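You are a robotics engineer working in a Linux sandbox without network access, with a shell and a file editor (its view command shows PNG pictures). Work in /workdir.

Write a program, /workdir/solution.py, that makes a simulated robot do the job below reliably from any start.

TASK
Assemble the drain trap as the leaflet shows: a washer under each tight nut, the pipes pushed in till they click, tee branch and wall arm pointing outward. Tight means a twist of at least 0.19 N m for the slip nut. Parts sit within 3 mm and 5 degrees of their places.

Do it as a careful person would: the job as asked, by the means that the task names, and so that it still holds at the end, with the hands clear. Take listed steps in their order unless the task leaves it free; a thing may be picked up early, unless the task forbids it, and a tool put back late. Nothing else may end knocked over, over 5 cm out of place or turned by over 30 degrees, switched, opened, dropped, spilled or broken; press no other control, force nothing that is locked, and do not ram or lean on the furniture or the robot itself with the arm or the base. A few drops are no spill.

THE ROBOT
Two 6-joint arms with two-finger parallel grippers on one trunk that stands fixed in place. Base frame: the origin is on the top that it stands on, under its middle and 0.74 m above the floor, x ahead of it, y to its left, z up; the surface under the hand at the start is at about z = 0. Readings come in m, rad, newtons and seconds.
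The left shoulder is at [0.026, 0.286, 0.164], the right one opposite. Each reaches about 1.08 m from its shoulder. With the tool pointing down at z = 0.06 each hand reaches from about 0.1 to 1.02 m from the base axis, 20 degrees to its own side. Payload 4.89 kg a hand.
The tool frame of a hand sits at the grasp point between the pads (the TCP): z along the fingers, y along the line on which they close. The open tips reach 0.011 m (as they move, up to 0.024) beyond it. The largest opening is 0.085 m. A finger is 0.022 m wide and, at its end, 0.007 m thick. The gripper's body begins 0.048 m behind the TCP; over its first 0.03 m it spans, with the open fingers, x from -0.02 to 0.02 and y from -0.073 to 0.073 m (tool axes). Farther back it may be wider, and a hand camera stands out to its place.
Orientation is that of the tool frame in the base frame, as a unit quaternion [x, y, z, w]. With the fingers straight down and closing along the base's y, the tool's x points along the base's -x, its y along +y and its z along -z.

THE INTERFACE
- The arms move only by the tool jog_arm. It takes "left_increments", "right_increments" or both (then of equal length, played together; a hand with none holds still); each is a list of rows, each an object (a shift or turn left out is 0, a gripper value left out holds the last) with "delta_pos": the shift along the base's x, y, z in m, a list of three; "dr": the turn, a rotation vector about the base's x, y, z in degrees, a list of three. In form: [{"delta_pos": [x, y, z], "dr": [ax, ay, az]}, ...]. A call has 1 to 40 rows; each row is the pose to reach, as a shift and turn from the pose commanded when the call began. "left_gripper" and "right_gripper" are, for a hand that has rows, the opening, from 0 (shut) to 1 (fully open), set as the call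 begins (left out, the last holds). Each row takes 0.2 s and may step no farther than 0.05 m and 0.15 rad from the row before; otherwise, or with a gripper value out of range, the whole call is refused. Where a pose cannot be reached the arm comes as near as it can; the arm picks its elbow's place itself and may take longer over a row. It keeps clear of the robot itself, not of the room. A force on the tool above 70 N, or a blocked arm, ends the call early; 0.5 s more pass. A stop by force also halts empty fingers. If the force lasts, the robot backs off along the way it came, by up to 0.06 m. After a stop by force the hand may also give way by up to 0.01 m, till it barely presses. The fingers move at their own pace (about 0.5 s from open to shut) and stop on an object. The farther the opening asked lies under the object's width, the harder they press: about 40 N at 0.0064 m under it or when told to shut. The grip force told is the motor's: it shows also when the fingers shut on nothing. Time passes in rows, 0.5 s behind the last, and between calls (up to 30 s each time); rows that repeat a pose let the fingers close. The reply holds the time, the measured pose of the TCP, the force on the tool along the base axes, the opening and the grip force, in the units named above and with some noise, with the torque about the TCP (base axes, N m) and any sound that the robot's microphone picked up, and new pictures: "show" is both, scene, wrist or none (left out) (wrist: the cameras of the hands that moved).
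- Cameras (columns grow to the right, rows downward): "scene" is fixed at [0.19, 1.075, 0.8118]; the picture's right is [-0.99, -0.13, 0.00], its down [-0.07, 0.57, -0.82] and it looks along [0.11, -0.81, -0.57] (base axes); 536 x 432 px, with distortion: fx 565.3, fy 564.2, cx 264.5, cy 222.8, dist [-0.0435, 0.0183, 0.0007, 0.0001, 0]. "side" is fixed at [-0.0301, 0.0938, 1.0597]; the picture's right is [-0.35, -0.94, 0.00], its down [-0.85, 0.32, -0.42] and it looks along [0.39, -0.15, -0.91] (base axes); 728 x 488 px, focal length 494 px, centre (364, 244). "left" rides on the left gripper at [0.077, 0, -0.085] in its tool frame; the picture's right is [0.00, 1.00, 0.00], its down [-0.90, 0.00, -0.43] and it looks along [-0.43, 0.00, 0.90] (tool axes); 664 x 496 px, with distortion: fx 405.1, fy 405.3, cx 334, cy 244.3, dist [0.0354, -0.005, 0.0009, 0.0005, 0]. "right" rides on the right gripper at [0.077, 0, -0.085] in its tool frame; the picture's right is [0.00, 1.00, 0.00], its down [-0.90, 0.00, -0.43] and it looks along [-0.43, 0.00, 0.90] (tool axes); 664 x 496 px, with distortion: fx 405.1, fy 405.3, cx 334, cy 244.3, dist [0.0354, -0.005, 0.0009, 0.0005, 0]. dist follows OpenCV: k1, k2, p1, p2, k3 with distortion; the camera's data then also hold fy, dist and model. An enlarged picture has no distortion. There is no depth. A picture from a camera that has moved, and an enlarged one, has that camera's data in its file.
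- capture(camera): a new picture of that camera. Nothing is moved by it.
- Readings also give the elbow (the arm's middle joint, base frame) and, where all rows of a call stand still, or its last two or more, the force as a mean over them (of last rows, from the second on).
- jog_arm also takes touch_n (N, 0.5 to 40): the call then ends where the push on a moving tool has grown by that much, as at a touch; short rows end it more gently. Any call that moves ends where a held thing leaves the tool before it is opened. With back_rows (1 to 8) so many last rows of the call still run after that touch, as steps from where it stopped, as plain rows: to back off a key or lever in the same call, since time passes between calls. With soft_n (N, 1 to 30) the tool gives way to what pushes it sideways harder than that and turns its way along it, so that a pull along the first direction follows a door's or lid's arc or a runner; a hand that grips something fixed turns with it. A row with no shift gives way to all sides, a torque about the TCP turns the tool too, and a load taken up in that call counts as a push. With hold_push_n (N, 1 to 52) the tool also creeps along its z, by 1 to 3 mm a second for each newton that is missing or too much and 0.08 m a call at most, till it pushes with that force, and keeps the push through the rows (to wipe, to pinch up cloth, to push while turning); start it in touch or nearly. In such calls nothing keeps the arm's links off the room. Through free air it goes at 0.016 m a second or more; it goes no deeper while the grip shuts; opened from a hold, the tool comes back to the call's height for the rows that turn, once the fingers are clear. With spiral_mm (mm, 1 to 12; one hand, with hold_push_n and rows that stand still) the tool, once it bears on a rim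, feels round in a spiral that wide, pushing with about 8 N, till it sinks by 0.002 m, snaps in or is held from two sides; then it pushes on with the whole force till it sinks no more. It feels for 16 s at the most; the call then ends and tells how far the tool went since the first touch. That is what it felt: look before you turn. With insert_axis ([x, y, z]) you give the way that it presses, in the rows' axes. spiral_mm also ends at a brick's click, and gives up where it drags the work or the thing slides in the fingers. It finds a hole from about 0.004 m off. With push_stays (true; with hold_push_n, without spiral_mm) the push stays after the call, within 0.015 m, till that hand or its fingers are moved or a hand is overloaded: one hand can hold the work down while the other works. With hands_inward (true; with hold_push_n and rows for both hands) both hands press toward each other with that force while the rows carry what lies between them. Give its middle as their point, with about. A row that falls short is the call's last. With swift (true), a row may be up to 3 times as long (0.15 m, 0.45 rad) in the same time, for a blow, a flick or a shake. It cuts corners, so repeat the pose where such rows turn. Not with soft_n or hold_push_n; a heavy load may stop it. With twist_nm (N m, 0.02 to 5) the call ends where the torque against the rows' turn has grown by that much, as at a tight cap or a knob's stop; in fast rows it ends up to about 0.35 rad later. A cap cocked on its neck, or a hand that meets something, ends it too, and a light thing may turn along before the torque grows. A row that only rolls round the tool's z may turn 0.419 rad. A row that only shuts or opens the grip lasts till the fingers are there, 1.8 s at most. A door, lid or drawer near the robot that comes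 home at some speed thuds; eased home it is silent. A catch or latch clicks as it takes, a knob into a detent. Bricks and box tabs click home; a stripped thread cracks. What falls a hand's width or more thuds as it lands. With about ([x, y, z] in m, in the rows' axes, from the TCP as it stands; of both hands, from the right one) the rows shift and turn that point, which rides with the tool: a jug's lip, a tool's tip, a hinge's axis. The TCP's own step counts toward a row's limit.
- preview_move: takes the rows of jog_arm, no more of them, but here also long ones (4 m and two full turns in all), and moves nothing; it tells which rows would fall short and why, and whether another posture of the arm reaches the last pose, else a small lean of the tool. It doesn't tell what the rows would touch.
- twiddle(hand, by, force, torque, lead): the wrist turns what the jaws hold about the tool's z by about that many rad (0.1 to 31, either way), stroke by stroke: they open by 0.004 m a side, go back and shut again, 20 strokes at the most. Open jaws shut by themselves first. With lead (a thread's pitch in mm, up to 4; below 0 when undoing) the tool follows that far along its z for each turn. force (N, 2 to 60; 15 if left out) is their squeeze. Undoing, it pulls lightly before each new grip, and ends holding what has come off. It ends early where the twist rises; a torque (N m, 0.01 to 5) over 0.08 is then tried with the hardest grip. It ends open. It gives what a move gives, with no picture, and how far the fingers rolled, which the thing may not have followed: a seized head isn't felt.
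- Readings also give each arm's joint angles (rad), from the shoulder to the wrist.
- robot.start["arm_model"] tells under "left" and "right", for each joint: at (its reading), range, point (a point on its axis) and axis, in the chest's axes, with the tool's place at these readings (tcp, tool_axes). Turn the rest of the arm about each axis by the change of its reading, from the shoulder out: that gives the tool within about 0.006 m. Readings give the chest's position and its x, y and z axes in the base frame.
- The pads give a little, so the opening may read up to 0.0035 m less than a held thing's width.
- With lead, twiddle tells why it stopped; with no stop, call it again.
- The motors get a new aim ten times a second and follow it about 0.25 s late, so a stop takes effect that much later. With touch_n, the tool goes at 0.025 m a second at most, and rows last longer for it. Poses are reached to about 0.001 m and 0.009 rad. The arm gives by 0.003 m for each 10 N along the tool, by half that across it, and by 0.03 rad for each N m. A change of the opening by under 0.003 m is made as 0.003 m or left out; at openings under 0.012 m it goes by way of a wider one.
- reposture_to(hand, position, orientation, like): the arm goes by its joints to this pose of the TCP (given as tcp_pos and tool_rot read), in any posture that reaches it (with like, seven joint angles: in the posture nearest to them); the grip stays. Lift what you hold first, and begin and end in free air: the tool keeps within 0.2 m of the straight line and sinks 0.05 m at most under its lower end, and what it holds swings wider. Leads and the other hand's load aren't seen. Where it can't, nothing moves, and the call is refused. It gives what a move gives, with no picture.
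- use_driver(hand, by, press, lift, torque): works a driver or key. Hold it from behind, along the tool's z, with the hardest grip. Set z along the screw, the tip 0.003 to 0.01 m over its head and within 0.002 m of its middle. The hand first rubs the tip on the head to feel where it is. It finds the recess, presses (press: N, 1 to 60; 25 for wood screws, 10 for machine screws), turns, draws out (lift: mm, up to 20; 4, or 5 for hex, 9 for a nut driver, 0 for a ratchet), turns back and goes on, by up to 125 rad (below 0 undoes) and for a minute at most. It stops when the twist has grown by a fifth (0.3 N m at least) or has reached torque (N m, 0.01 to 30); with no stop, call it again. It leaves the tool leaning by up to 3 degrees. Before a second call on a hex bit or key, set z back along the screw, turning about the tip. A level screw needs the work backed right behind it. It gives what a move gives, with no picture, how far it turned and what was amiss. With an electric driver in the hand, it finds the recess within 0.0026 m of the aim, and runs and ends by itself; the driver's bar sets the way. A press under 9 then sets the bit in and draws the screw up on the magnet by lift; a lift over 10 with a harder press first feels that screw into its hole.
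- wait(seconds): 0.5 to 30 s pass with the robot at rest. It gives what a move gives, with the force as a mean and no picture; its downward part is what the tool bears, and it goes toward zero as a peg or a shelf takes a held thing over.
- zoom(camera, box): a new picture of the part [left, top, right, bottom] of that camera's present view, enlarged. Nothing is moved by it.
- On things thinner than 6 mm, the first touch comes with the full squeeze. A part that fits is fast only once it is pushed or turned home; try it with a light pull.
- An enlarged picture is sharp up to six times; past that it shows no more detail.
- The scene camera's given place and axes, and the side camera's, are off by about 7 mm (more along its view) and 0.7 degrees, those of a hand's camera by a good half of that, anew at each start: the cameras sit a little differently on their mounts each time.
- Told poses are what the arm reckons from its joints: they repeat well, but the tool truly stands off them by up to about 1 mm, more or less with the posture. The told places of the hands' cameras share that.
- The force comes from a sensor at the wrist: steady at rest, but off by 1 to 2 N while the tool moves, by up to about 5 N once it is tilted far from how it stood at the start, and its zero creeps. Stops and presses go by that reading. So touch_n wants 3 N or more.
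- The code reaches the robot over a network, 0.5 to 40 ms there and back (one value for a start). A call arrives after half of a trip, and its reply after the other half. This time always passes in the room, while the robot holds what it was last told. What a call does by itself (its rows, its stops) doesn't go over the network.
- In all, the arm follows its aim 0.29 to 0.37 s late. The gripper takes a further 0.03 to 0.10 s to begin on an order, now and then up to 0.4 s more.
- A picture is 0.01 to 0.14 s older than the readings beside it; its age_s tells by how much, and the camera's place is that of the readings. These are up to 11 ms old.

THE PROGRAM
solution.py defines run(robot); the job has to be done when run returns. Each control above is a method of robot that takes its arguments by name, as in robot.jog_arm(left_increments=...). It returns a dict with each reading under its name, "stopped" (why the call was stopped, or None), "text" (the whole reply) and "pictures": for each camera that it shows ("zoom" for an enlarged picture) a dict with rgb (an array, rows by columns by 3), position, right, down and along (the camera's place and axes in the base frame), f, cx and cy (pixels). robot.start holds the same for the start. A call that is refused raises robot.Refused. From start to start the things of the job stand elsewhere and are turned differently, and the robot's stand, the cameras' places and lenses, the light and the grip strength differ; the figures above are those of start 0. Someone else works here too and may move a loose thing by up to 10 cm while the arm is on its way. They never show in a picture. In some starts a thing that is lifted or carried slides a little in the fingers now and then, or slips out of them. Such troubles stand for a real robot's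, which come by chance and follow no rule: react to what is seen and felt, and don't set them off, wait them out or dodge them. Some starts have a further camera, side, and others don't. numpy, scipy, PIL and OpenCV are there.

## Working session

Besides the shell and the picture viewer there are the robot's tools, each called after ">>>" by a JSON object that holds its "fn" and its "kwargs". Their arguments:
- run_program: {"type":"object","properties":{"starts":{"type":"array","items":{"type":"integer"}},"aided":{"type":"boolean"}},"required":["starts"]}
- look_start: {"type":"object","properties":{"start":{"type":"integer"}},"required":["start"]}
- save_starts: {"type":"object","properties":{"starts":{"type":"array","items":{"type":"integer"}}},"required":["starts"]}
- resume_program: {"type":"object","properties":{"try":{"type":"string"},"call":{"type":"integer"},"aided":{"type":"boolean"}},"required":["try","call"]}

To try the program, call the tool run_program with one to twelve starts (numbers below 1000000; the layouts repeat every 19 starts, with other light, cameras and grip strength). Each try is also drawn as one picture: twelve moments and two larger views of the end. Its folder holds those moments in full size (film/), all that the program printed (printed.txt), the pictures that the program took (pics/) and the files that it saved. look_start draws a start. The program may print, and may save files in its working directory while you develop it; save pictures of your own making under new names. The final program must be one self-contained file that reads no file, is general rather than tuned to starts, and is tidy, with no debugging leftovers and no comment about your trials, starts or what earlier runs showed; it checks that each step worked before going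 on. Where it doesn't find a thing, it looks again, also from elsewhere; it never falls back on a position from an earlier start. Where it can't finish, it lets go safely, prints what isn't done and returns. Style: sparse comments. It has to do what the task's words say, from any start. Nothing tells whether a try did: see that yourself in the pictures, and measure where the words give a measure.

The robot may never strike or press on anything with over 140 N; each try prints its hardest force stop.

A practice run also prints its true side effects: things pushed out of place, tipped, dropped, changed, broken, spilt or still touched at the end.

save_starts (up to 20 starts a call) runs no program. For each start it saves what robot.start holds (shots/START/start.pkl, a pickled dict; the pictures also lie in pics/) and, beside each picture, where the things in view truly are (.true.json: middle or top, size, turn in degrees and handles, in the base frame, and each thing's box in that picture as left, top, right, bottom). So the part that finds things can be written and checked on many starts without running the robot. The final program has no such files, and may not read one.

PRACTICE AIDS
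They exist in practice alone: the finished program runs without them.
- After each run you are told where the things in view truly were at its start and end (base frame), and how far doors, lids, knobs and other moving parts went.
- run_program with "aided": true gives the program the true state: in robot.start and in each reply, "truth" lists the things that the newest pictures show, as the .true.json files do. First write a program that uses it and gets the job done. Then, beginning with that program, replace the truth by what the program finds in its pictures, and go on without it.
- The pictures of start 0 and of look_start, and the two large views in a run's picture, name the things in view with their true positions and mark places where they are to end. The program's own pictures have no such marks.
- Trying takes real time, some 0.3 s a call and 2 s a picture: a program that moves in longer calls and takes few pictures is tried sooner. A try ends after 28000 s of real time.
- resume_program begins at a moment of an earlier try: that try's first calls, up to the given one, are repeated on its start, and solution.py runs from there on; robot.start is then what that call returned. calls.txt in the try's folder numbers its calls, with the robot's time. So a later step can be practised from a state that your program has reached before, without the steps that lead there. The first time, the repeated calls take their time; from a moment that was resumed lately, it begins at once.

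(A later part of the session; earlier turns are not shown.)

>>> {"fn": "run_program", "kwargs": {"starts": [2,3,5,6,7,8,10,11,14,15]}}

```text
start 2: the program ran to its end; ended at 534 s after 345 calls; force stops 0; side effects: none; picture: runs/022_start2/film.png
truly, at the start (base frame, m): clamped trap bend middle [0.252, -0.009, 0.059], turned 80.0 degrees; slip washer middle [0.231, 0.332, 0.009], turned -80.0 degrees; slip washer middle [0.243, 0.261, 0.009], turned -80.0 degrees; slip washer middle [0.255, 0.19, 0.009], turned -80.0 degrees; slip nut middle [0.242, -0.247, 0.014], turned -88.0 degrees; slip nut middle [0.244, -0.325, 0.014], turned -88.0 degrees; baffle tee middle [0.329, 0.31, 0.059], turned -80.0 degrees; wall arm middle [0.338, -0.31, 0.059], turned -88.0 degrees; slip nut middle [0.247, -0.404, 0.014], turned -88.0 degrees; tailpiece middle [0.346, 0.207, 0.047], turned -80.0 degrees; drain trap leaflet middle [0.512, -0.265, 0.133], turned -90.0 degrees; blue work t-shirt middle [0.527, 0.098, 0.04], its own corners (two of the hem, then the upper outer ends) [[0.41, 0.108, 0.002], [0.538, 0.117, 0.002], [0.426, -0.006, 0.002], [0.454, 0.169, 0.001]], the middle of its top edge [0.661, 0.074, 0.005], 13% lying open; slip nut tray middle [0.288, -0.324, 0.038], turned -88.0 degrees; slip washer tray middle [0.29, 0.269, 0.015], turned -80.0 degrees; grinding chamber leaflet middle [0.629, -0.115, 0.813], turned -90.0 degrees
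truly, at the end (base frame, m): clamped trap bend middle [0.251, -0.008, 0.059], turned 80.0 degrees; slip washer middle [0.231, 0.332, 0.009], turned -80.0 degrees; slip washer middle [0.259, 0.038, 0.12], turned -99.0 degrees; slip washer middle [0.242, -0.053, 0.12], turned -79.0 degrees; slip nut middle [0.243, -0.054, 0.117], turned -83.0 degrees; slip nut middle [0.244, -0.325, 0.014], turned -88.0 degrees; baffle tee middle [0.267, 0.41, 0.027], turned 96.0 degrees; wall arm middle [0.338, -0.31, 0.059], turned -88.0 degrees; slip nut middle [0.258, 0.037, 0.117], turned -105.0 degrees; tailpiece middle [0.346, 0.208, 0.047], turned -80.0 degrees; slip washer tray middle [0.29, 0.269, 0.015], turned -80.0 degrees; blue work t-shirt middle [0.527, 0.098, 0.04], its own corners (two of the hem, then the upper outer ends) [[0.41, 0.108, 0.002], [0.538, 0.117, 0.002], [0.426, -0.006, 0.002], [0.454, 0.169, 0.001]], the middle of its top edge [0.661, 0.074, 0.005], 13% lying open; grinding chamber leaflet middle [0.629, -0.115, 0.813], turned -90.0 degrees
ailpiece [ 317.2 -214.7   89.5] y0.0 t0.0 s0.29 [ 316.9 -213.6   88.5] y0.0 t0.0 s0.29
     ? wall arm [ 333.2 -252.2   97.3] y-87.8 t0.0 s1.00 [ 334.2 -252.1   95.7] y-88.0 t0.0 s1.00
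     ? slip nut [ 242.5 -326.    24.6] y-0.0 t0.0 s0.61 [ 243.  -325.9   22.9] y-0.0 t0.0 s0.92
     ? wall arm [ 339.5 -412.3   97.1] y92.2 t0.0 s0.50 [ 340.  -413.5   95.7] y92.1 t0.0 s0.47
     ? wall arm [ 343.7 -371.3   87.8] y94.3 t0.0 s0.42 [ 344.4 -371.    86.2] y94.1 t0.0 s0.30
     ? slip nut [ 460.5 -400.1   25.6] y-0.0 t0.0 s0.29 [ 459.4 -400.    24.5] y-0.0 t0.0 s0.24
   wall arm [ 334.2 -252.1   95.7] y-88.0 t0.0 s1.00
   tailpiece [345.  207.6  90. ] y-0.0 t0.0 s0.96
   washer [229.1 332.   14.1] y0.0 t0.0 s0.93
   slip nut [ 243.  -325.9   22.9] y-0.0 t0.0 s0.92
 board [248.7  -8.3 118.9] y80.3 t0.0 s0.96
TROUBLE t529 the tee is not to be found
Stopped because the tee is not to be found. Not done: tee, room for the wall arm, wall arm, washer on the tee, nut on the tee, tailpiece.
END 6

start 3: the program ran to its end; ended at 732 s after 422 calls; force stops 0; side effects: none; picture: runs/022_start3/film.png
truly, at the start (base frame, m): clamped trap bend middle [0.264, -0.029, 0.059], turned -13.0 degrees; slip washer middle [0.231, 0.33, 0.009], turned -90.0 degrees; slip washer middle [0.231, 0.258, 0.009], turned -90.0 degrees; slip washer middle [0.23, 0.186, 0.009], turned -90.0 degrees; slip nut middle [0.244, -0.223, 0.014], turned -101.0 degrees; slip nut middle [0.229, -0.301, 0.014], turned -101.0 degrees; baffle tee middle [0.324, 0.291, 0.059], turned -90.0 degrees; wall arm middle [0.323, -0.307, 0.059], turned -101.0 degrees; slip nut middle [0.213, -0.378, 0.014], turned -101.0 degrees; tailpiece middle [0.323, 0.187, 0.047], turned -90.0 degrees; blue work t-shirt middle [0.527, 0.099, 0.04], its own corners (two of the hem, then the upper outer ends) [[0.41, 0.109, 0.002], [0.538, 0.117, 0.002], [0.426, -0.005, 0.002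], [0.454, 0.169, 0.001]], the middle of its top edge [0.661, 0.075, 0.005], 13% lying open; drain trap leaflet middle [0.539, -0.289, 0.133], turned -93.0 degrees; slip washer tray middle [0.279, 0.257, 0.015], turned -90.0 degrees; folded work t-shirt middle [0.529, -0.671, 0.037], turned -89.0 degrees; folded work t-shirt middle [0.546, -0.666, 0.017], turned -91.0 degrees; slip nut tray middle [0.272, -0.309, 0.038], turned -101.0 degrees
truly, at the end (base frame, m): clamped trap bend middle [0.264, -0.028, 0.059], turned -14.0 degrees; slip washer middle [0.219, -0.017, 0.206], turned -111.0 degrees; slip washer middle [0.308, -0.039, 0.12], turned -130.0 degrees; slip washer middle [0.219, -0.017, 0.12], turned -136.0 degrees; slip nut middle [0.308, -0.039, 0.117], turned -95.0 degrees; slip nut middle [0.219, -0.017, 0.117], turned -97.0 degrees; baffle tee middle [0.206, -0.014, 0.149], turned -14.0 degrees; wall arm middle [0.365, -0.053, 0.149], turned -14.0 degrees; slip nut middle [0.219, -0.017, 0.203], turned -15.0 degrees; tailpiece middle [0.219, -0.017, 0.223], turned -83.0 degrees; slip washer tray middle [0.279, 0.257, 0.015], turned -90.0 degrees; blue work t-shirt middle [0.527, 0.099, 0.04], its own corners (two of the hem, then the upper outer ends) [[0.41, 0.109, 0.002], [0.538, 0.117, 0.002], [0.426, -0.005, 0.002], [0.454, 0.169, 0.001]], the middle of its top edge [0.661, 0.075, 0.005], 13% lying open; grinding chamber leaflet middle [0.629, -0.115, 0.813], turned -90.0 degrees
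4.5 187.4 156.4] y-60.4 l[ 0.2 -0.1] part [324.1 187.2  90. ] y-0.0 t0.0 s0.92
 at grasp [324.3 187.1  96.2] y-60.4 l[ 0.2 -0.1] part [324.1 187.5  89.9] y-0.0 t0.0 s0.93
 closed [324.2 187.1  96.4] y-59.9 l[ 0.2 -0.1] 43.2 [0.4 0.2 0.9] 27.2
 seat [248.6 -68.6 327.1] y-59.9 l[ 0.1 -0.1] [218.8 -17.3 204.7] y0.0 t0.0 s0.62 change [-0.5  0.3 -0.1]
 held [249.5 -68.1 320.7] y-0.0 t0.8 s0.94 change [-0.4  1.1 -0.1]
 held [218.1 -17.3 308.6] y-0.4 t0.2 s0.89 change [ 0.4 -0.3 -0.1]
  gap [ 0.2 -0.   3.1] [ 0.7  0.3 -0.1] False
  push [218.4 -18.  274.1] [ 0.7  0.1 -0.1]
  push [218.5 -18.  273.7] [0.6 0.6 2.9]
  push [218.6 -18.1 273.6] [0.2 1.1 7.8]
  push [218.7 -18.3 273.6] [ 0.2  1.3 10.1]
  push [218. -19. 273.] [ 0.9  1.3 13.8]
  push [218.5 -18.7 271.3] [ 0.1  0.6 12.6]
  push [218.6 -18.4 271.2] [-0.  -0.1 14.5]
  ! t722 snap |  [218.5 -18.2 270. ] y-59.9 l[ 0.7 -0.8]
  push [218.5 -18.2 270. ] [ 0.1  3.4 17.1]
 placed [219.1 -16.9 266.4] y-0.1 t0.2 s0.93 off [0.3 0.4 0.6]
END 0

start 5: the program ran to its end; ended at 485 s after 307 calls; force stops 0; side effects: none; picture: runs/022_start5/film.png
truly, at the start (base frame, m): clamped trap bend middle [0.309, -0.004, 0.059], turned -91.0 degrees; slip washer middle [0.231, 0.331, 0.009], turned -94.0 degrees; slip washer middle [0.226, 0.259, 0.009], turned -94.0 degrees; slip washer middle [0.221, 0.188, 0.009], turned -94.0 degrees; slip nut middle [0.236, -0.244, 0.014], turned -92.0 degrees; slip nut middle [0.233, -0.323, 0.014], turned -92.0 degrees; baffle tee middle [0.321, 0.286, 0.059], turned -94.0 degrees; wall arm middle [0.327, -0.315, 0.059], turned -92.0 degrees; slip nut middle [0.23, -0.402, 0.014], turned -92.0 degrees; tailpiece middle [0.314, 0.183, 0.047], turned -94.0 degrees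; drain trap leaflet middle [0.523, -0.295, 0.133], turned -88.0 degrees; blue work t-shirt middle [0.527, 0.098, 0.04], its own corners (two of the hem, then the upper outer ends) [[0.41, 0.108, 0.002], [0.538, 0.117, 0.002], [0.426, -0.006, 0.002], [0.454, 0.169, 0.001]], the middle of its top edge [0.661, 0.074, 0.005], 13% lying open; slip nut tray middle [0.277, -0.325, 0.038], turned -92.0 degrees; slip washer tray middle [0.274, 0.256, 0.015], turned -94.0 degrees
truly, at the end (base frame, m): clamped trap bend middle [0.307, -0.003, 0.059], turned -90.0 degrees; slip washer middle [0.231, 0.331, 0.009], turned -94.0 degrees; slip washer middle [0.303, -0.175, 0.005], turned -151.0 degrees; slip washer middle [0.307, 0.043, 0.12], turned -94.0 degrees; slip nut middle [0.308, 0.043, 0.117], turned -88.0 degrees; slip nut middle [0.233, -0.323, 0.014], turned -92.0 degrees; baffle tee middle [0.321, 0.286, 0.059], turned -94.0 degrees; wall arm middle [0.327, -0.315, 0.059], turned -92.0 degrees; slip nut middle [0.23, -0.402, 0.014], turned -92.0 degrees; tailpiece middle [0.314, 0.183, 0.047], turned -94.0 degrees; slip washer tray middle [0.274, 0.256, 0.015], turned -94.0 degrees; blue work t-shirt middle [0.527, 0.098, 0.04], its own corners (two of the hem, then the upper outer ends) [[0.41, 0.108, 0.002], [0.538, 0.117, 0.002], [0.426, -0.006, 0.002], [0.454, 0.169, 0.001]], the middle of its top edge [0.661, 0.074, 0.005], 13% lying open; grinding chamber leaflet middle [0.629, -0.115, 0.813], turned -90.0 degrees
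t0.0 s0.98
     ? slip nut [ 229.  -403.3   24.2] y-0.0 t0.0 s0.65 [ 229.5 -403.5   23. ] y-0.0 t0.0 s0.94
     ? slip nut [ 295.9 -181.5   22.6] y0.0 t0.0 s0.38 [ 298.6 -180.6   22.8] y0.0 t0.0 s0.28
     ? tailpiece [ 282.2 -196.7   85.4] y0.0 t0.0 s0.35 [ 283.6 -197.8   85.4] y0.0 t0.0 s0.29
     ? wall arm [ 501.6 -424.5   94. ] y134.6 t0.0 s0.34 [ 502.1 -424.9   93.6] y134.7 t0.0 s0.27
   slip nut [ 231.9 -324.3   22.1] y-0.0 t0.0 s0.98
   tailpiece [313.2 182.6  89.9] y-0.0 t0.0 s0.96
   slip nut [ 229.5 -403.5   23. ] y-0.0 t0.0 s0.94
   tee [319.1 272.5 114.2] y86.4 t0.0 s0.91
   washer [229.7 329.9  14.4] y-0.0 t0.0 s0.88
   washer [ 303.2 -175.9    9.4] y0.0 t0.0 s0.78
take washer [ 303.1 -176.1  150.9] y-60.1 l[0.3 0.1] part [ 301.6 -175.4    9.4] y0.0 t0.0 s0.95
TROUBLE t475 the washer is not to be found
Stopped because the washer is not to be found. Not done: washer on B, nut on B, tee, room for the wall arm, wall arm, washer on the tee, nut on the tee, tailpiece.
END 8

start 6: the program ran to its end; ended at 684 s after 366 calls; force stops 0; side effects: none; picture: runs/022_start6/film.png
truly, at the start (base frame, m): clamped trap bend middle [0.212, -0.051, 0.059], turned 94.0 degrees; slip washer middle [0.25, 0.291, 0.009], turned -90.0 degrees; slip washer middle [0.25, 0.219, 0.009], turned -90.0 degrees; slip washer middle [0.251, 0.147, 0.009], turned -90.0 degrees; slip nut middle [0.234, -0.249, 0.014], turned -92.0 degrees; slip nut middle [0.232, -0.328, 0.014], turned -92.0 degrees; baffle tee middle [0.343, 0.253, 0.059], turned -90.0 degrees; wall arm middle [0.326, -0.319, 0.059], turned -92.0 degrees; slip nut middle [0.23, -0.407, 0.014], turned -92.0 degrees; tailpiece middle [0.344, 0.15, 0.047], turned -90.0 degrees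; drain trap leaflet middle [0.516, -0.32, 0.133], turned -96.0 degrees; blue work t-shirt middle [0.527, 0.049, 0.04], its own corners (two of the hem, then the upper outer ends) [[0.41, 0.059, 0.002], [0.538, 0.067, 0.002], [0.427, -0.055, 0.002], [0.454, 0.119, 0.001]], the middle of its top edge [0.661, 0.025, 0.005], 13% lying open; slip nut tray middle [0.276, -0.329, 0.038], turned -92.0 degrees; folded work t-shirt middle [0.529, -0.721, 0.037], turned -89.0 degrees; folded work t-shirt middle [0.546, -0.716, 0.017], turned -91.0 degrees; shirt board middle [0.535, -0.717, 0.004], turned -90.0 degrees
truly, at the end (base frame, m): clamped trap bend middle [0.211, -0.049, 0.059], turned 93.0 degrees; slip washer middle [0.213, -0.095, 0.206], turned -111.0 degrees; slip washer middle [0.208, -0.003, 0.12], turned -111.0 degrees; slip washer middle [0.213, -0.095, 0.12], turned -90.0 degrees; slip nut middle [0.213, -0.095, 0.117], turned -88.0 degrees; slip nut middle [0.213, -0.095, 0.203], turned -88.0 degrees; baffle tee middle [0.214, -0.109, 0.149], turned 93.0 degrees; wall arm middle [0.206, 0.055, 0.149], turned 93.0 degrees; slip nut middle [0.208, -0.003, 0.117], turned -105.0 degrees; tailpiece middle [0.213, -0.095, 0.223], turned -82.0 degrees; slip washer tray middle [0.298, 0.219, 0.015], turned -90.0 degrees; blue work t-shirt middle [0.527, 0.049, 0.04], its own corners (two of the hem, then the upper outer ends) [[0.41, 0.059, 0.002], [0.538, 0.067, 0.002], [0.427, -0.055, 0.002], [0.454, 0.119, 0.001]], the middle of its top edge [0.661, 0.025, 0.005], 13% lying open; grinding chamber leaflet middle [0.629, -0.165, 0.813], turned -90.0 degrees
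t637 real 463
take tailpiece [343.7 148.3 156.1] y-60.5 l[ 0.1 -0.1] part [344.6 149.3  89.2] y-0.0 t0.0 s0.93
 at grasp [344.7 149.1  95.6] y-59.9 l[ 0. -0.] part [344.2 149.   89.3] y-0.0 t0.0 s0.98
 closed [344.7 149.1  95.8] y-60.0 l[ 0. -0.] 42.9 [-0.2 -0.8  0.4] 27.6
 seat [ 244.  -146.8  326.1] y-59.9 l[ 0. -0.] [214.3 -95.6 203.8] y0.0 t0.0 s0.70 change [-0.   0.8 -0.4]
 held [ 244.2 -146.8  319.8] y0.1 t0.3 s0.94 change [-0.2  0.1 -0.2]
 held [214.1 -95.6 308.5] y0.1 t0.3 s0.95 change [ 0.4 -0.1 -0.2]
  gap [-0.2  0.2  3.1] [-0.1 -0.3 -0.2] False
  push [214.4 -95.9 273. ] [-0.2 -0.3  1.9]
  push [214.4 -96.  273. ] [-0.3 -0.2  5.1]
  push [214.4 -96.1 273. ] [-0.4  0.   7.4]
  push [214.4 -96.4 271.7] [-0.5 -0.1 11.1]
  push [214.7 -96.5 271.8] [-0.7 -0.  11.6]
  push [215.  -96.8 271.5] [-0.9 -0.3 15.3]
  ! t674 snap |  [214.1 -96.5 270.4] y-59.9 l[-0.2 -0.6]
  push [214.1 -96.5 270.4] [-1.3  0.8 16. ]
 placed [213.8 -95.6 265.8] y0.0 t0.2 s0.97 off [-0.5 -0.   0.9]
END 0

start 7: the program ran to its end; ended at 665 s after 326 calls; force stops 0; side effects: none; picture: runs/022_start7/film.png
truly, at the start (base frame, m): clamped trap bend middle [0.186, -0.021, 0.059], turned 49.0 degrees; slip washer middle [0.242, 0.322, 0.009], turned -90.0 degrees; slip washer middle [0.242, 0.25, 0.009], turned -90.0 degrees; slip washer middle [0.242, 0.178, 0.009], turned -90.0 degrees; slip nut middle [0.23, -0.236, 0.014], turned -98.0 degrees; slip nut middle [0.219, -0.314, 0.014], turned -98.0 degrees; baffle tee middle [0.335, 0.284, 0.059], turned -90.0 degrees; wall arm middle [0.314, -0.315, 0.059], turned -98.0 degrees; slip nut middle [0.209, -0.392, 0.014], turned -98.0 degrees; tailpiece middle [0.335, 0.18, 0.047], turned -90.0 degrees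; drain trap leaflet middle [0.512, -0.293, 0.133], turned -93.0 degrees; blue work t-shirt middle [0.527, 0.098, 0.04], its own corners (two of the hem, then the upper outer ends) [[0.41, 0.108, 0.002], [0.538, 0.117, 0.002], [0.426, -0.006, 0.002], [0.454, 0.169, 0.001]], the middle of its top edge [0.661, 0.074, 0.005], 13% lying open; slip washer tray middle [0.29, 0.25, 0.015], turned -90.0 degrees
truly, at the end (base frame, m): clamped trap bend middle [0.185, -0.019, 0.059], turned 49.0 degrees; slip washer middle [0.155, -0.054, 0.206], turned -90.0 degrees; slip washer middle [0.215, 0.016, 0.12], turned -110.0 degrees; slip washer middle [0.155, -0.054, 0.12], turned -74.0 degrees; slip nut middle [0.155, -0.054, 0.117], turned -90.0 degrees; slip nut middle [0.215, 0.016, 0.117], turned -11.0 degrees; baffle tee middle [0.146, -0.064, 0.149], turned 49.0 degrees; wall arm middle [0.253, 0.06, 0.149], turned 49.0 degrees; slip nut middle [0.155, -0.054, 0.203], turned -12.0 degrees; tailpiece middle [0.155, -0.054, 0.223], turned -77.0 degrees; slip washer tray middle [0.29, 0.25, 0.015], turned -90.0 degrees; blue work t-shirt middle [0.527, 0.098, 0.04], its own corners (two of the hem, then the upper outer ends) [[0.41, 0.108, 0.002], [0.538, 0.117, 0.002], [0.426, -0.006, 0.002], [0.454, 0.169, 0.001]], the middle of its top edge [0.661, 0.074, 0.005], 13% lying open; grinding chamber leaflet middle [0.629, -0.115, 0.813], turned -90.0 degrees
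.5] y0.0 t0.4 s0.78 off [-0.3 -0.2 -0.1]
== tailpiece t617 real 420
take tailpiece [335.2 178.9 203.4] y-75.3 l[0.2 0. ] part [335.2 179.1  89.9] y-0.0 t0.0 s0.94
 at grasp [335.  178.9  95.6] y-75.3 l[0.2 0. ] part [335.2 179.2  90. ] y-0.0 t0.0 s0.96
 closed [335.  178.9  95.9] y-75.3 l[0.2 0. ] 43.1 [ 0.3 -0.2  1.3] 39.7
 seat [ 187.6 -103.2  326.3] y-55.4 l[0.1 0.1] [154.8 -55.  204.2] y0.0 t0.0 s0.77 change [-0.   0.4 -0.4]
 held [ 186.5 -103.2  320.2] y19.9 t0.5 s0.91 change [ 0.3 -0.9  0.2]
 held [154.9 -54.6 307.9] y19.9 t0.2 s0.93 change [-0.1 -0.   0. ]
  gap [ 0.4 -0.1  3.1] [ 0.7 -0.2  0.1] False
  push [156.3 -54.8 273.4] [ 0.5 -0.1  2.2]
  push [156.3 -54.9 273.4] [0.4 0.1 5.4]
  push [156.4 -55.  273.3] [0.2 0.4 7.8]
  push [156.3 -55.3 273.2] [ 0.2  1.  12.4]
  push [155.8 -55.5 273.3] [ 1.3  1.1 14.7]
  ! t656 snap |  [155.9 -55.  272.1] y-54.9 l[0.1 0.6]
  push [155.9 -55.  272.1] [-0.8  3.2 17.9]
 placed [155.  -54.8 266.3] y20.2 t0.1 s0.92 off [0.2 0.2 1.1]
END 0

start 8: the program ran to its end; ended at 638 s after 301 calls; force stops 0; side effects: none; picture: runs/022_start8/film.png
truly, at the start (base frame, m): clamped trap bend middle [0.218, -0.031, 0.059], turned -140.0 degrees; slip washer middle [0.217, 0.327, 0.009], turned -81.0 degrees; slip washer middle [0.229, 0.255, 0.009], turned -81.0 degrees; slip washer middle [0.241, 0.184, 0.009], turned -81.0 degrees; slip nut middle [0.259, -0.239, 0.014], turned -94.0 degrees; slip nut middle [0.253, -0.317, 0.014], turned -94.0 degrees; baffle tee middle [0.315, 0.304, 0.059], turned -81.0 degrees; wall arm middle [0.348, -0.312, 0.059], turned -94.0 degrees; slip nut middle [0.247, -0.396, 0.014], turned -94.0 degrees; tailpiece middle [0.332, 0.202, 0.047], turned -81.0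 degrees; drain trap leaflet middle [0.542, -0.262, 0.133], turned -92.0 degrees; blue work t-shirt middle [0.527, 0.098, 0.04], its own corners (two of the hem, then the upper outer ends) [[0.41, 0.108, 0.002], [0.538, 0.117, 0.002], [0.426, -0.006, 0.002], [0.454, 0.169, 0.001]], the middle of its top edge [0.661, 0.074, 0.005], 13% lying open; slip nut tray middle [0.297, -0.321, 0.038], turned -94.0 degrees
truly, at the end (base frame, m): clamped trap bend middle [0.216, -0.029, 0.059], turned -140.0 degrees; slip washer middle [0.252, 0.001, 0.206], turned -118.0 degrees; slip washer middle [0.181, -0.059, 0.12], turned -100.0 degrees; slip washer middle [0.251, 0.001, 0.12], turned -101.0 degrees; slip nut middle [0.251, 0.001, 0.117], turned -95.0 degrees; slip nut middle [0.251, 0.001, 0.203], turned -91.0 degrees; baffle tee middle [0.262, 0.01, 0.149], turned -140.0 degrees; wall arm middle [0.137, -0.096, 0.149], turned -140.0 degrees; slip nut middle [0.181, -0.058, 0.117], turned -109.0 degrees; tailpiece middle [0.251, 0.001, 0.223], turned -83.0 degrees; slip washer tray middle [0.277, 0.263, 0.015], turned -81.0 degrees; blue work t-shirt middle [0.527, 0.098, 0.04], its own corners (two of the hem, then the upper outer ends) [[0.41, 0.108, 0.002], [0.538, 0.117, 0.002], [0.426, -0.006, 0.002], [0.454, 0.169, 0.001]], the middle of its top edge [0.661, 0.074, 0.005], 13% lying open; grinding chamber leaflet middle [0.629, -0.115, 0.813], turned -90.0 degrees
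2  0.2 -0.2]
== tailpiece t591 real 412
take tailpiece [334.  203.  156.5] y-60.4 l[0.2 0. ] part [332.9 202.1  89.7] y-0.0 t0.0 s0.95
 at grasp [332.9 201.9  95.9] y-60.4 l[0.2 0. ] part [333.1 202.   89.7] y-0.0 t0.0 s0.96
 closed [333.  201.9  96.1] y-59.9 l[0.1 0.1] 41.2 [0.  0.1 2.1] 31.5
 seat [280.9 -50.1 326.3] y-59.9 l[0.1 0.1] [251.9   0.6 204. ] y0.0 t0.0 s0.63 change [-0.1  0.3 -0.2]
 held [281.2 -49.8 319.5] y-0.0 t0.1 s0.94 change [0.1 0.4 0.4]
 held [252.    0.9 308.1] y-0.0 t0.2 s0.93 change [ 0.3  0.1 -0.2]
  gap [0.3 0.3 3.1] [0.5 0.4 0. ] False
  push [252.    0.1 273.5] [0.5 0.1 0.2]
  push [252.    0.  273.2] [0.1 0.6 5.1]
  push [252.1  -0.2 273.2] [-0.1  0.8  7.7]
  push [252.2  -0.4 273.2] [-0.3  1.  10.2]
  push [252.   -0.5 273.1] [ 0.2  1.5 14.8]
  push [252.2  -0.8 272.9] [-0.6  1.6 16.9]
  ! t628 snap |  [251.6   0.4 271.9] y-59.9 l[-0.3 -0.2]
  push [251.6   0.4 271.9] [-1.5  3.3 19.4]
 placed [252.    1.  265.6] y-0.1 t0.0 s0.90 off [0.1 0.3 0.6]
END 0

start 10: the program ran to its end; ended at 714 s after 385 calls; force stops 0; side effects: none; picture: runs/022_start10/film.png
truly, at the start (base frame, m): clamped trap bend middle [0.264, -0.019, 0.059], turned 175.0 degrees; slip washer middle [0.248, 0.329, 0.009], turned -91.0 degrees; slip washer middle [0.248, 0.257, 0.009], turned -91.0 degrees; slip washer middle [0.247, 0.185, 0.009], turned -91.0 degrees; slip nut middle [0.245, -0.241, 0.014], turned -98.0 degrees; slip nut middle [0.234, -0.319, 0.014], turned -98.0 degrees; baffle tee middle [0.341, 0.289, 0.059], turned -91.0 degrees; wall arm middle [0.329, -0.32, 0.059], turned -98.0 degrees; slip nut middle [0.223, -0.398, 0.014], turned -98.0 degrees; tailpiece middle [0.34, 0.185, 0.047], turned -91.0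 degrees; drain trap leaflet middle [0.52, -0.254, 0.133], turned -88.0 degrees; blue work t-shirt middle [0.527, 0.098, 0.04], its own corners (two of the hem, then the upper outer ends) [[0.41, 0.108, 0.002], [0.538, 0.117, 0.002], [0.426, -0.006, 0.002], [0.454, 0.169, 0.001]], the middle of its top edge [0.661, 0.074, 0.005], 13% lying open; slip nut tray middle [0.278, -0.325, 0.038], turned -98.0 degrees; slip washer tray middle [0.296, 0.256, 0.015], turned -91.0 degrees
truly, at the end (base frame, m): clamped trap bend middle [0.263, -0.017, 0.059], turned 175.0 degrees; slip washer middle [0.309, -0.02, 0.206], turned -90.0 degrees; slip washer middle [0.218, -0.012, 0.12], turned -111.0 degrees; slip washer middle [0.309, -0.021, 0.12], turned -91.0 degrees; slip nut middle [0.309, -0.021, 0.117], turned -98.0 degrees; slip nut middle [0.217, -0.012, 0.117], turned -98.0 degrees; baffle tee middle [0.323, -0.022, 0.149], turned 175.0 degrees; wall arm middle [0.16, -0.007, 0.149], turned 175.0 degrees; slip nut middle [0.309, -0.021, 0.203], turned -132.0 degrees; tailpiece middle [0.309, -0.021, 0.223], turned -83.0 degrees; slip washer tray middle [0.296, 0.256, 0.015], turned -91.0 degrees; blue work t-shirt middle [0.527, 0.098, 0.04], its own corners (two of the hem, then the upper outer ends) [[0.41, 0.108, 0.002], [0.538, 0.117, 0.002], [0.426, -0.006, 0.002], [0.454, 0.169, 0.001]], the middle of its top edge [0.661, 0.074, 0.005], 13% lying open; grinding chamber leaflet middle [0.629, -0.115, 0.813], turned -90.0 degrees
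  89.3] y-0.0 t0.0 s0.94
 at grasp [340.8 185.9  95.5] y-60.3 l[-0.1 -0.2] part [340.8 185.9  89.3] y-0.0 t0.0 s0.96
 closed [340.8 185.8  95.7] y-60.3 l[-0.1 -0.2] 43.2 [-0.5  0.   1.6] 26.0
 seat [339.5 -71.1 326.7] y-60.3 l[-0.1 -0.2] [310.4 -20.3 203.7] y0.0 t0.0 s0.66 change [ 0.   0.7 -0.4]
 held [340.4 -70.7 320.4] y-0.0 t0.7 s0.91 change [-0.2  1.  -0. ]
 held [310.2 -19.8 308.1] y0.0 t0.2 s0.91 change [ 0.   0.  -0.2]
  gap [-0.1  0.1  3.3] [0.1 0.3 0.9] False
  push [309.5 -20.7 272.9] [-0.1  0.6  3. ]
  push [309.5 -20.7 272.9] [-0.2  0.7  6.5]
  push [309.6 -20.8 272.8] [-0.4  0.9  8.8]
  push [309.9 -21.1 272.7] [-0.5  1.2 13.3]
  push [310.  -21.2 272.5] [-0.3  0.7 15.1]
  push [310.  -21.9 271.7] [-0.1  0.8 15.8]
  push [309.8 -21.2 270. ] [-0.6  0.6 16.4]
  push [309.7 -21.1 269.9] [-0.3  0.4 18.6]
  ! t704 snap |  [309.7 -21.4 268.9] y-59.7 l[-0.1 -1.1]
  push [309.7 -21.4 268.9] [-3.7  2.9 19.8]
 placed [310.2 -20.2 265.6] y0.2 t0.1 s0.93 off [-0.2  0.2  1. ]
END 0

start 11: the program ran to its end; ended at 242 s after 162 calls; force stops 0; side effects: none; picture: runs/022_start11/film.png
truly, at the start (base frame, m): clamped trap bend middle [0.186, -0.024, 0.059], turned 69.0 degrees; slip washer middle [0.252, 0.341, 0.009], turned -88.0 degrees; slip washer middle [0.255, 0.269, 0.009], turned -88.0 degrees; slip washer middle [0.257, 0.197, 0.009], turned -88.0 degrees; slip nut middle [0.259, -0.233, 0.014], turned -98.0 degrees; slip nut middle [0.248, -0.311, 0.014], turned -98.0 degrees; baffle tee middle [0.347, 0.306, 0.059], turned -88.0 degrees; wall arm middle [0.343, -0.312, 0.059], turned -98.0 degrees; slip nut middle [0.237, -0.39, 0.014], turned -98.0 degrees; tailpiece middle [0.35, 0.203, 0.047], turned -88.0 degrees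; drain trap leaflet middle [0.531, -0.291, 0.133], turned -92.0 degrees; blue work t-shirt middle [0.527, 0.098, 0.04], its own corners (two of the hem, then the upper outer ends) [[0.41, 0.108, 0.002], [0.538, 0.117, 0.002], [0.426, -0.006, 0.002], [0.454, 0.169, 0.001]], the middle of its top edge [0.661, 0.074, 0.005], 13% lying open; slip washer tray middle [0.303, 0.271, 0.015], turned -88.0 degrees; slip nut tray middle [0.292, -0.317, 0.038], turned -98.0 degrees
truly, at the end (base frame, m): clamped trap bend middle [0.186, -0.024, 0.059], turned 69.0 degrees; slip washer middle [0.252, 0.341, 0.009], turned -88.0 degrees; slip washer middle [0.252, 0.27, 0.009], turned -87.0 degrees; slip washer middle [0.171, -0.067, 0.12], turned -48.0 degrees; slip nut middle [0.259, -0.233, 0.014], turned -98.0 degrees; slip nut middle [0.248, -0.311, 0.014], turned -98.0 degrees; baffle tee middle [0.346, 0.306, 0.059], turned -88.0 degrees; wall arm middle [0.343, -0.312, 0.059], turned -98.0 degrees; slip nut middle [0.237, -0.39, 0.014], turned -98.0 degrees; tailpiece middle [0.35, 0.203, 0.047], turned -88.0 degrees; slip washer tray middle [0.303, 0.271, 0.015], turned -88.0 degrees; blue work t-shirt middle [0.527, 0.098, 0.04], its own corners (two of the hem, then the upper outer ends) [[0.41, 0.108, 0.002], [0.538, 0.117, 0.002], [0.426, -0.006, 0.002], [0.454, 0.169, 0.001]], the middle of its top edge [0.661, 0.074, 0.005], 13% lying open; grinding chamber leaflet middle [0.629, -0.115, 0.813], turned -90.0 degrees
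.9 118.2] y69.4 t0.0 s0.85
 seat [ 187.8 -117.   166. ] y-70.2 l[8.4 2.9] [168.9 -68.2 118.1] y0.0 t0.0 s0.36 change [-0.8 -2.3 -0. ]
TROUBLE t194 the trap is not where it was
 board [185.8 -22.8 118.2] y69.3 t0.0 s0.89
 seat [ 187.9 -116.6  166.6] y-69.6 l[8.1 2.6] [169.  -68.4 118.3] y-0.0 t0.0 s0.35 change [-0.6 -2.5  0.1]
TROUBLE t201 the trap is not where it was
Stopped because the trap is not where it was. Not done: washer on A, nut on A, washer on B, nut on B, tee, room for the wall arm, wall arm, washer on the tee, nut on the tee, tailpiece.
 held [255.7 269.  149.1] y0.6 t1.6 s0.68 change [-0.1 -0.1 -0.6]
 held [255.8 269.2  25.3] y1.0 t0.5 s0.71 change [0.1 0.  0. ]
  gap [-0.4 -0.5  1.3] [0.1 0.4 0.9] True
  gap [-0.4 -0.5  1.3] [0.2 0.8 1. ] True
  spiral -3.316] | chest position: [-0.0001, -0.0001, 0.1639] | chest axes: [[1.0, 0.0, 0.0001], [0.0, 1.0, 0.0001], [-0.0001, -0.0001, 1.0]] | head pan, tilt: [-0.099, 1.168]
  gap [-3.1  0.1  0. ] [ 1.6 -3.2  9.8] False
END 10

start 14: the program ran to its end; ended at 690 s after 375 calls; force stops 0; side effects: none; picture: runs/022_start14/film.png
truly, at the start (base frame, m): clamped trap bend middle [0.194, -0.008, 0.059], turned -99.0 degrees; slip washer middle [0.236, 0.328, 0.009], turned -90.0 degrees; slip washer middle [0.236, 0.256, 0.009], turned -90.0 degrees; slip washer middle [0.236, 0.184, 0.009], turned -90.0 degrees; slip nut middle [0.244, -0.248, 0.014], turned -99.0 degrees; slip nut middle [0.231, -0.326, 0.014], turned -99.0 degrees; baffle tee middle [0.329, 0.289, 0.059], turned -90.0 degrees; wall arm middle [0.326, -0.329, 0.059], turned -99.0 degrees; slip nut middle [0.219, -0.404, 0.014], turned -99.0 degrees; tailpiece middle [0.329, 0.186, 0.047], turned -90.0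 degrees; drain trap leaflet middle [0.515, -0.3, 0.133], turned -90.0 degrees; blue work t-shirt middle [0.527, 0.099, 0.04], its own corners (two of the hem, then the upper outer ends) [[0.41, 0.109, 0.002], [0.538, 0.117, 0.002], [0.426, -0.005, 0.002], [0.454, 0.169, 0.001]], the middle of its top edge [0.661, 0.075, 0.005], 13% lying open; slip washer tray middle [0.284, 0.256, 0.015], turned -90.0 degrees; folded work t-shirt middle [0.529, -0.671, 0.037], turned -89.0 degrees; slip nut tray middle [0.275, -0.333, 0.038], turned -99.0 degrees; folded work t-shirt middle [0.546, -0.666, 0.017], turned -91.0 degrees
truly, at the end (base frame, m): clamped trap bend middle [0.193, -0.006, 0.059], turned -99.0 degrees; slip washer middle [0.2, 0.04, 0.206], turned -111.0 degrees; slip washer middle [0.186, -0.051, 0.12], turned -110.0 degrees; slip washer middle [0.2, 0.039, 0.12], turned -90.0 degrees; slip nut middle [0.2, 0.04, 0.117], turned -93.0 degrees; slip nut middle [0.186, -0.051, 0.117], turned -94.0 degrees; baffle tee middle [0.202, 0.053, 0.149], turned -99.0 degrees; wall arm middle [0.177, -0.109, 0.149], turned -99.0 degrees; slip nut middle [0.2, 0.04, 0.203], turned -115.0 degrees; tailpiece middle [0.2, 0.04, 0.223], turned -90.0 degrees; slip washer tray middle [0.284, 0.256, 0.015], turned -90.0 degrees; blue work t-shirt middle [0.527, 0.099, 0.04], its own corners (two of the hem, then the upper outer ends) [[0.41, 0.109, 0.002], [0.538, 0.117, 0.002], [0.426, -0.005, 0.002], [0.454, 0.169, 0.001]], the middle of its top edge [0.661, 0.075, 0.005], 13% lying open; grinding chamber leaflet middle [0.629, -0.115, 0.813], turned -90.0 degrees
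. ] y0.0 t0.2 s0.80 off [0.4 0.8 0. ]
== tailpiece t646 real 472
take tailpiece [329.1 184.3 156.7] y-59.9 l[-0.3  0. ] part [329.3 185.   89.5] y-0.0 t0.0 s0.95
 at grasp [329.5 185.2  95.5] y-59.9 l[-0.3  0. ] part [329.1 185.   89.8] y-0.0 t0.0 s0.96
 closed [329.4 185.2  95.9] y-59.9 l[0.4 0. ] 43.2 [0.1 0.1 1.4] 34.7
 seat [229.5 -12.2 326.2] y-59.9 l[ 0.3 -0. ] [200.1  38.8 203.5] y0.0 t0.0 s0.88 change [-0.5  0.7 -0.5]
 held [228.9 -12.7 319.9] y0.0 t0.2 s0.94 change [-0.1 -0.8  0.2]
 held [200.1  38.8 307.2] y0.0 t0.2 s0.95 change [0.1 0.1 0.1]
  gap [-0.1 -0.4  3.2] [-0.1 -0.6  0.3] False
  push [200.7  39.  273.3] [-0.3 -0.4  3. ]
  push [200.7  38.9 273.2] [-0.5 -0.2  5.6]
  push [200.9  38.7 273.2] [-0.9  0.4 10.5]
  push [201.1  38.7 273.1] [-0.5  0.6 13. ]
  push [201.1  38.6 273. ] [ 0.1  1.1 17.5]
  ! t681 snap |  [201.4  38.9 272. ] y-60.3 l[-0.   0.2]
  push [201.4  38.9 272. ] [-2.8  0.5 18.1]
 placed [200.1  38.8 265.6] y-0.1 t0.1 s0.86 off [-0.1 -0.   1.1]
END 0

start 15: the program ran to its end; ended at 748 s after 407 calls; force stops 0; side effects: none; picture: runs/022_start15/film.png
truly, at the start (base frame, m): clamped trap bend middle [0.24, 0.003, 0.059], turned 159.0 degrees; slip washer middle [0.226, 0.331, 0.009], turned -83.0 degrees; slip washer middle [0.234, 0.259, 0.009], turned -83.0 degrees; slip washer middle [0.243, 0.188, 0.009], turned -83.0 degrees; slip nut middle [0.224, -0.249, 0.014], turned -81.0 degrees; slip nut middle [0.237, -0.327, 0.014], turned -81.0 degrees; baffle tee middle [0.323, 0.303, 0.059], turned -83.0 degrees; wall arm middle [0.328, -0.299, 0.059], turned -81.0 degrees; slip nut middle [0.25, -0.405, 0.014], turned -81.0 degrees; tailpiece middle [0.335, 0.201, 0.047], turned -83.0 degrees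; drain trap leaflet middle [0.524, -0.29, 0.133], turned -93.0 degrees; blue work t-shirt middle [0.527, 0.098, 0.04], its own corners (two of the hem, then the upper outer ends) [[0.41, 0.108, 0.002], [0.538, 0.117, 0.002], [0.426, -0.006, 0.002], [0.454, 0.169, 0.001]], the middle of its top edge [0.661, 0.074, 0.005], 13% lying open; slip nut tray middle [0.281, -0.32, 0.038], turned -81.0 degrees; slip washer tray middle [0.282, 0.265, 0.015], turned -83.0 degrees
truly, at the end (base frame, m): clamped trap bend middle [0.24, 0.004, 0.059], turned 158.0 degrees; slip washer middle [0.283, -0.012, 0.206], turned -95.0 degrees; slip washer middle [0.197, 0.021, 0.12], turned -103.0 degrees; slip washer middle [0.283, -0.013, 0.12], turned -83.0 degrees; slip nut middle [0.283, -0.013, 0.117], turned -75.0 degrees; slip nut middle [0.283, -0.013, 0.203], turned -75.0 degrees; baffle tee middle [0.295, -0.018, 0.149], turned 158.0 degrees; wall arm middle [0.143, 0.042, 0.149], turned 158.0 degrees; slip nut middle [0.197, 0.021, 0.117], turned -75.0 degrees; tailpiece middle [0.283, -0.013, 0.223], turned -83.0 degrees; slip washer tray middle [0.282, 0.265, 0.015], turned -83.0 degrees; blue work t-shirt middle [0.527, 0.098, 0.04], its own corners (two of the hem, then the upper outer ends) [[0.41, 0.108, 0.002], [0.538, 0.117, 0.002], [0.426, -0.006, 0.002], [0.454, 0.169, 0.001]], the middle of its top edge [0.661, 0.074, 0.005], 13% lying open; grinding chamber leaflet middle [0.629, -0.115, 0.813], turned -90.0 degrees
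.3 s0.77 off [ 0.1  0.5 -0.1]
== tailpiece t702 real 489
take tailpiece [335.7 199.3 155.9] y-60.3 l[-0.1  0.2] part [335.  199.5  90.3] y-0.0 t0.0 s0.94
 at grasp [335.  199.3  96.4] y-60.3 l[-0.1 -0.2] part [335.2 199.7  90.2] y-0.0 t0.0 s0.93
 closed [335.  199.3  96.6] y-60.3 l[-0.1 -0.2] 41.300000000000004 [0.5 0.6 0.5] 28.0
 seat [311.5 -64.2 327.2] y-60.3 l[-0.1 -0.2] [282.6 -14.3 204.4] y0.0 t0.0 s0.68 change [-0.2 -0.3 -0.4]
 held [311.1 -64.3 320.1] y-0.0 t0.2 s0.89 change [-0.1 -0.4  0.7]
 held [282.7 -14.6 309.3] y-0.0 t0.3 s0.95 change [-0.2 -0.2 -0.4]
  gap [ 0.  -0.1  3.1] [ 0.2 -0.2  0.1] False
  push [283.2 -14.1 274.4] [0.4 0.1 0.6]
  push [283.3 -14.2 274.2] [0.4 0.7 5.1]
  push [283.4 -14.4 274.2] [0.2 0.9 7.6]
  push [283.6 -14.  274.1] [-0.3 -0.3 11.8]
  push [284.  -14.4 274. ] [-0.7  1.3 14.5]
  ! t738 snap |  [283.6 -14.5 272.6] y-60.3 l[-0.3 -0.2]
  push [283.6 -14.5 272.6] [-1.   1.2 16.8]
 placed [283.  -14.1 266.6] y0.2 t0.1 s0.87 off [0.3 0.2 1.2]
END 0
```

```bash
cd /workdir; for s in 3 6 7 8 10 14 15; do echo "--- $s"; grep -E -B2 "TROUBLE" runs/022_start$s/printed.txt | cut -c1-190;  grep -E "  ! |  no |spiral|label" runs/022_start$s/printed.txt | grep -v snap | cut -c1-170; done
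```

```text
--- 3
take washer [232.1 185.3 151.1] y-60.0 l[ 0.3 -0. ] part [231.  185.6  14.4] y-0.0 t0.0 s0.97
 at grasp [231.4 185.4  31.2] y-59.9 l[ 0.3 -0. ] part [228.7 188.2  14.2] y-0.0 t0.0 s0.19
TROUBLE t84 the washer is not to be found
--
== wall arm t436 real 312
 board [264.3 -28.4 118.9] y-13.1 t0.0 s0.80
TROUBLE t438 the wall arm is not to be found
--
   slip nut [ 214.4 -379.5   23. ] y-0.0 t0.0 s0.90
 board [263.8 -28.2 118.9] y-13.2 t0.0 s0.86
TROUBLE t466 the wall arm is not to be found
 label -1 [295.9 107.9 170.2] y-103.0 l[-7.6  1.8] [45.4 38.7 39. ]
--- 6
== wall arm t392 real 277
 board [211.4 -50.8 118.3] y93.0 t0.0 s0.77
TROUBLE t394 the wall arm is not to be found
--
   washer [250.2 290.4  15.8] y-0.0 t0.0 s0.82
 board [211.4 -50.3 118.3] y93.0 t0.0 s0.94
TROUBLE t421 the wall arm is not to be found
 label -1 [352.9 -42.5 169.4] y-176.1 l[-0.5  8. ] [45.8 40.  13.2]
--- 7
== wall arm t395 real 270
 board [184.7 -20.8 118.6] y49.1 t0.0 s0.80
TROUBLE t398 the wall arm is not to be found
 label -1 [304.  -95.1 170. ] y-201.3 l[3.  7.4] [45.6 42.3 16. ]
--- 8
 label -1 [331.8 -99.2 170.2] y-189.7 l[1.1 8.1] [36.7 30.3 32.8]
--- 10
== wall arm t394 real 273
 board [264.2 -16.5 118.1] y174.6 t0.0 s0.80
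TROUBLE t397 the wall arm is not to be found
--
   slip nut [ 224.8 -397.8   22. ] y-0.0 t0.0 s0.90
 board [263.6 -16.6 118.1] y174.6 t0.0 s0.96
TROUBLE t428 the wall arm is not to be found
 label -1 [277.  121.6 169.4] y-94.9 l[-8.2  0.8] [44.2 39.3  9. ]
--- 14
== wall arm t396 real 279
 board [192.7  -7.3 118. ] y-98.6 t0.0 s0.82
TROUBLE t399 the wall arm is not to be found
--
   slip nut [ 218.2 -405.1   22.6] y-0.0 t0.0 s0.92
 board [192.8  -8.  118. ] y-98.6 t0.0 s0.94
TROUBLE t427 the wall arm is not to be found
 label -1 [333.7 -29.7 169.3] y-188.9 l[1.1 8. ] [34.3 30.4 32.3]
--- 15
== wall arm t395 real 273
 board [239.8   2.7 118.8] y158.7 t0.0 s0.78
TROUBLE t398 the wall arm is not to be found
--
   washer [226.2 329.4  14.4] y-0.0 t0.0 s0.94
 board [239.6   2.6 118.8] y158.7 t0.0 s0.93
TROUBLE t431 the wall arm is not to be found
--
 at grasp [226.4 329.8  33.7] y-29.8 l[ 7.9 13.8] part [226.1 329.7  14.3] y0.0 t0.0 s0.95
 closed [226.4 329.8  33.7] y-29.8 l[ 7.9 13.8] 31.5 [0.3 0.4 2.3] 0.1
TROUBLE t528 the washer is not to be found
 label -1 [289.9 133.8 170. ] y-110.7 l[-7.2  2.6] [43.  34.3  7.1]
```

```bash
cd /workdir && echo 2; grep -A14 "== tee" runs/022_start2/printed.txt | grep -v '?' | cut -c1-190; echo 5;  grep -A40 "== washer on B" runs/022_start5/printed.txt | grep -v '?' | cut -c1-190; grep -E "TROUBLE|take" runs/022_start5/printed.txt | tail -12| cut -c1-150; echo 11;  grep -A50 "== washer on A" runs/022_start11/printed.txt | grep -v '?' | cut -c1-190
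```

```text
2
== tee t341 real 232
 board [248.7  -7.5 118.9] y80.3 t0.0 s0.85
take tee [329.2 296.6 156.1] y-125.2 l[-0.   0.3] part [329.9 296.2 115.4] y99.6 t0.0 s0.89
 at grasp [329.8 296.4 115.2] y-125.7 l[ 0.1 -0.2] part [330.1 296.6 115.5] y99.7 t0.0 s0.81
 closed [329.9 296.4 115.4] y-125.7 l[-0.   0.3] 48.4 [ 0.3 -0.3  1. ] 43.7
  ! t359 None | stopped in row 5 (left hand): the held thing left the tool; the commanded pose is now the measured one [329.9 290.1 250.2] y-122.2 l[ 0.1 -0.1]
TROUBLE t359 the arm was stopped on its way
 board [249.4  -7.3 118.9] y80.3 t0.0 s0.90
5
== washer on B t217 real 164
take washer [222.9 261.2 157.2] y-45.2 l[5.7 5.6] part [225.3 259.3  14.1] y-0.0 t0.0 s0.97
 at grasp [222.2 262.3  31.9] y-45.2 l[5.6 5.6] part [225.5 259.7  13.9] y-0.0 t0.0 s0.98
 closed [222.2 262.4  31.9] y-45.2 l[5.7 5.6] 43.2 [ 0.8 -0.9  0.4] 39.6
  ! t236 None | stopped in row 20 (left hand): the held thing left the tool; the commanded pose is now the measured one [330.  -99.3 166.4] y-65.3 l[7.6 3.7]
TROUBLE t236 the arm was stopped on its way
 board [305.9  -2.6 118.1] y-90.1 t0.0 s0.84
   slip nut [ 232.  -324.3   22.1] y-0.0 t0.0 s0.98
   tailpiece [313.1 182.9  89.9] y-0.0 t0.0 s0.98
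   slip nut [ 229.5 -403.6   23. ] y-0.0 t0.0 s0.92
   washer [229.7 330.2  14.3] y-0.0 t0.0 s0.89
   tee [319.1 272.8 114.1] y86.4 t0.0 s0.87
   washer [ 303.2 -175.8    9.5] y0.0 t0.0 s0.76
take washer [ 303.  -176.1  151.5] y-59.7 l[ 0.1 -0.1] part [ 301.6 -175.7    9.3] y0.0 t0.0 s0.93
TROUBLE t279 the washer is not to be found
 board [305.9  -3.  118.1] y-90.1 t0.0 s0.87
take washer [222.9 261.2 157.2] y-45.2 l[5.7 5.6] part [225.3 259.3  14.1] y-0.0 t0.0 s0.97
TROUBLE t236 the arm was stopped on its way
take washer [ 303.  -176.1  151.5] y-59.7 l[ 0.1 -0.1] part [ 301.6 -175.7    9.3] y0.0 t0.0 s0.93
TROUBLE t279 the washer is not to be found
take washer [ 303.4 -175.4  151.1] y-60.2 l[ 0.4 -0.1] part [ 301.5 -175.5    9.3] y0.0 t0.0 s0.94
TROUBLE t329 the washer is not to be found
take washer [ 303.4 -176.2  151.4] y-60.1 l[0.1 0.2] part [ 301.5 -175.4    9.3] y0.0 t0.0 s0.94
TROUBLE t379 the washer is not to be found
take washer [ 303.6 -175.7  151.2] y-60.1 l[ 0.3 -0. ] part [ 301.5 -175.4    9.6] y0.0 t0.0 s0.94
TROUBLE t430 the washer is not to be found
take washer [ 303.1 -176.1  150.9] y-60.1 l[0.3 0.1] part [ 301.6 -175.4    9.4] y0.0 t0.0 s0.95
TROUBLE t475 the washer is not to be found
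11
== washer on A t66 real 81
take washer [257.4 197.7 151. ] y-60.0 l[-0.1  0.1] part [257.8 197.3  14. ] y-0.0 t0.0 s0.99
 at grasp [258.2 197.2  31. ] y-60.0 l[-0.2  0.1] part [258.  197.1  13.8] y0.0 t0.0 s0.99
 closed [258.2 197.1  31. ] y-60.0 l[0.3 0.1] 44.1 [ 0.2 -0.   0.4] 40.4
 seat [ 199.2 -117.   165.7] y-59.9 l[0.3 0.1] [170.5 -66.4 119. ] y-0.0 t0.0 s0.92 change [0.4 0.1 0.8]
 held [ 199.8 -116.3  149.5] y0.1 t1.5 s0.96 change [ 0.2  0.8 -0.9]
  ! t96 None | stopped in row 5 (left hand): the held thing left the tool; the commanded pose is now the measured one [170.4 -67.4 154.8] y-59.9 l[1.7 0.6]
TROUBLE t96 the arm was stopped on its way
 board [185.6 -22.7 118.2] y69.3 t0.0 s0.81
   wall arm [ 350.5 -254.8   95.2] y-98.0 t0.0 s1.00
   tailpiece [ 251.8 -239.5   92. ] y-0.0 t0.0 s0.98
   washer [252.5 341.   13.7] y-0.0 t0.0 s0.95
   washer [255.  269.   14.4] y-0.0 t0.0 s0.95
   slip nut [ 248.  -311.5   21.9] y-0.0 t0.0 s0.94
   slip nut [ 236.9 -390.2   22.5] y-0.0 t0.0 s0.91
   tee [347.4 292.1 114.4] y92.2 t0.0 s0.84
   slip nut [ 258.1 -234.    23.1] y0.0 t0.0 s0.78
take washer [251.7 270.7 152.1] y-29.9 l[4. 7.] part [255.1 269.2  14.2] y-0.0 t0.0 s0.95
 at grasp [251.8 271.4  32. ] y-29.9 l[4. 7.] part [255.4 269.   14. ] y-0.0 t0.0 s0.97
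 closed [251.8 271.3  32. ] y-30.3 l[4.1 7. ] 44.1 [-0.1  0.3  0.5] 40.5
 seat [ 204.  -107.1  167.4] y-50.0 l[6.1 5.2] [170.4 -66.5 118.9] y-0.0 t0.0 s0.62 change [ 1.1 -0.8  0.7]
 held [ 206.7 -109.8  150.4] y-19.7 t0.6 s0.82 change [ 0.6  0.3 -1. ]
 held [171.2 -66.3 137.8] y-19.7 t0.2 s0.64 change [-0.3  0.   0.2]
  gap [1.2 0.  9.2] [ 2.2 -1.   2.3] True
  gap [0.6 0.9 9.3] [0.3 0.3 2. ] True
  spiral 3.142, -2.793] | chest position: [-0.0001, -0.0001, 0.1639] | chest axes: [[1.0, 0.0, 0.0001], [0.0, 1.0, 0.0], [-0.0001, 0.0, 1.0]] | head pan, tilt: [-0.099, 1.168]
  gap [-0.2  3.6  8.1] [-0.9  2.6  9.1] False
TROUBLE t175 the washer does not go in
 seat [ 203.2 -108.   166.2] y-51.2 l[6.8 5.4] [169.1 -68.3 118.2] y-0.0 t0.0 s0.34 change [-0.2 -2.6  0. ]
TROUBLE t180 the trap is not where it was
 board [185.8 -23.1 118.2] y69.4 t0.0 s0.86
 seat [ 203.6 -108.3  166.4] y-50.5 l[6.9 5.2] [169.4 -68.3 118.3] y-0.0 t0.0 s0.37 change [-0.2 -2.2  0.1]
TROUBLE t187 the trap is not where it was
```

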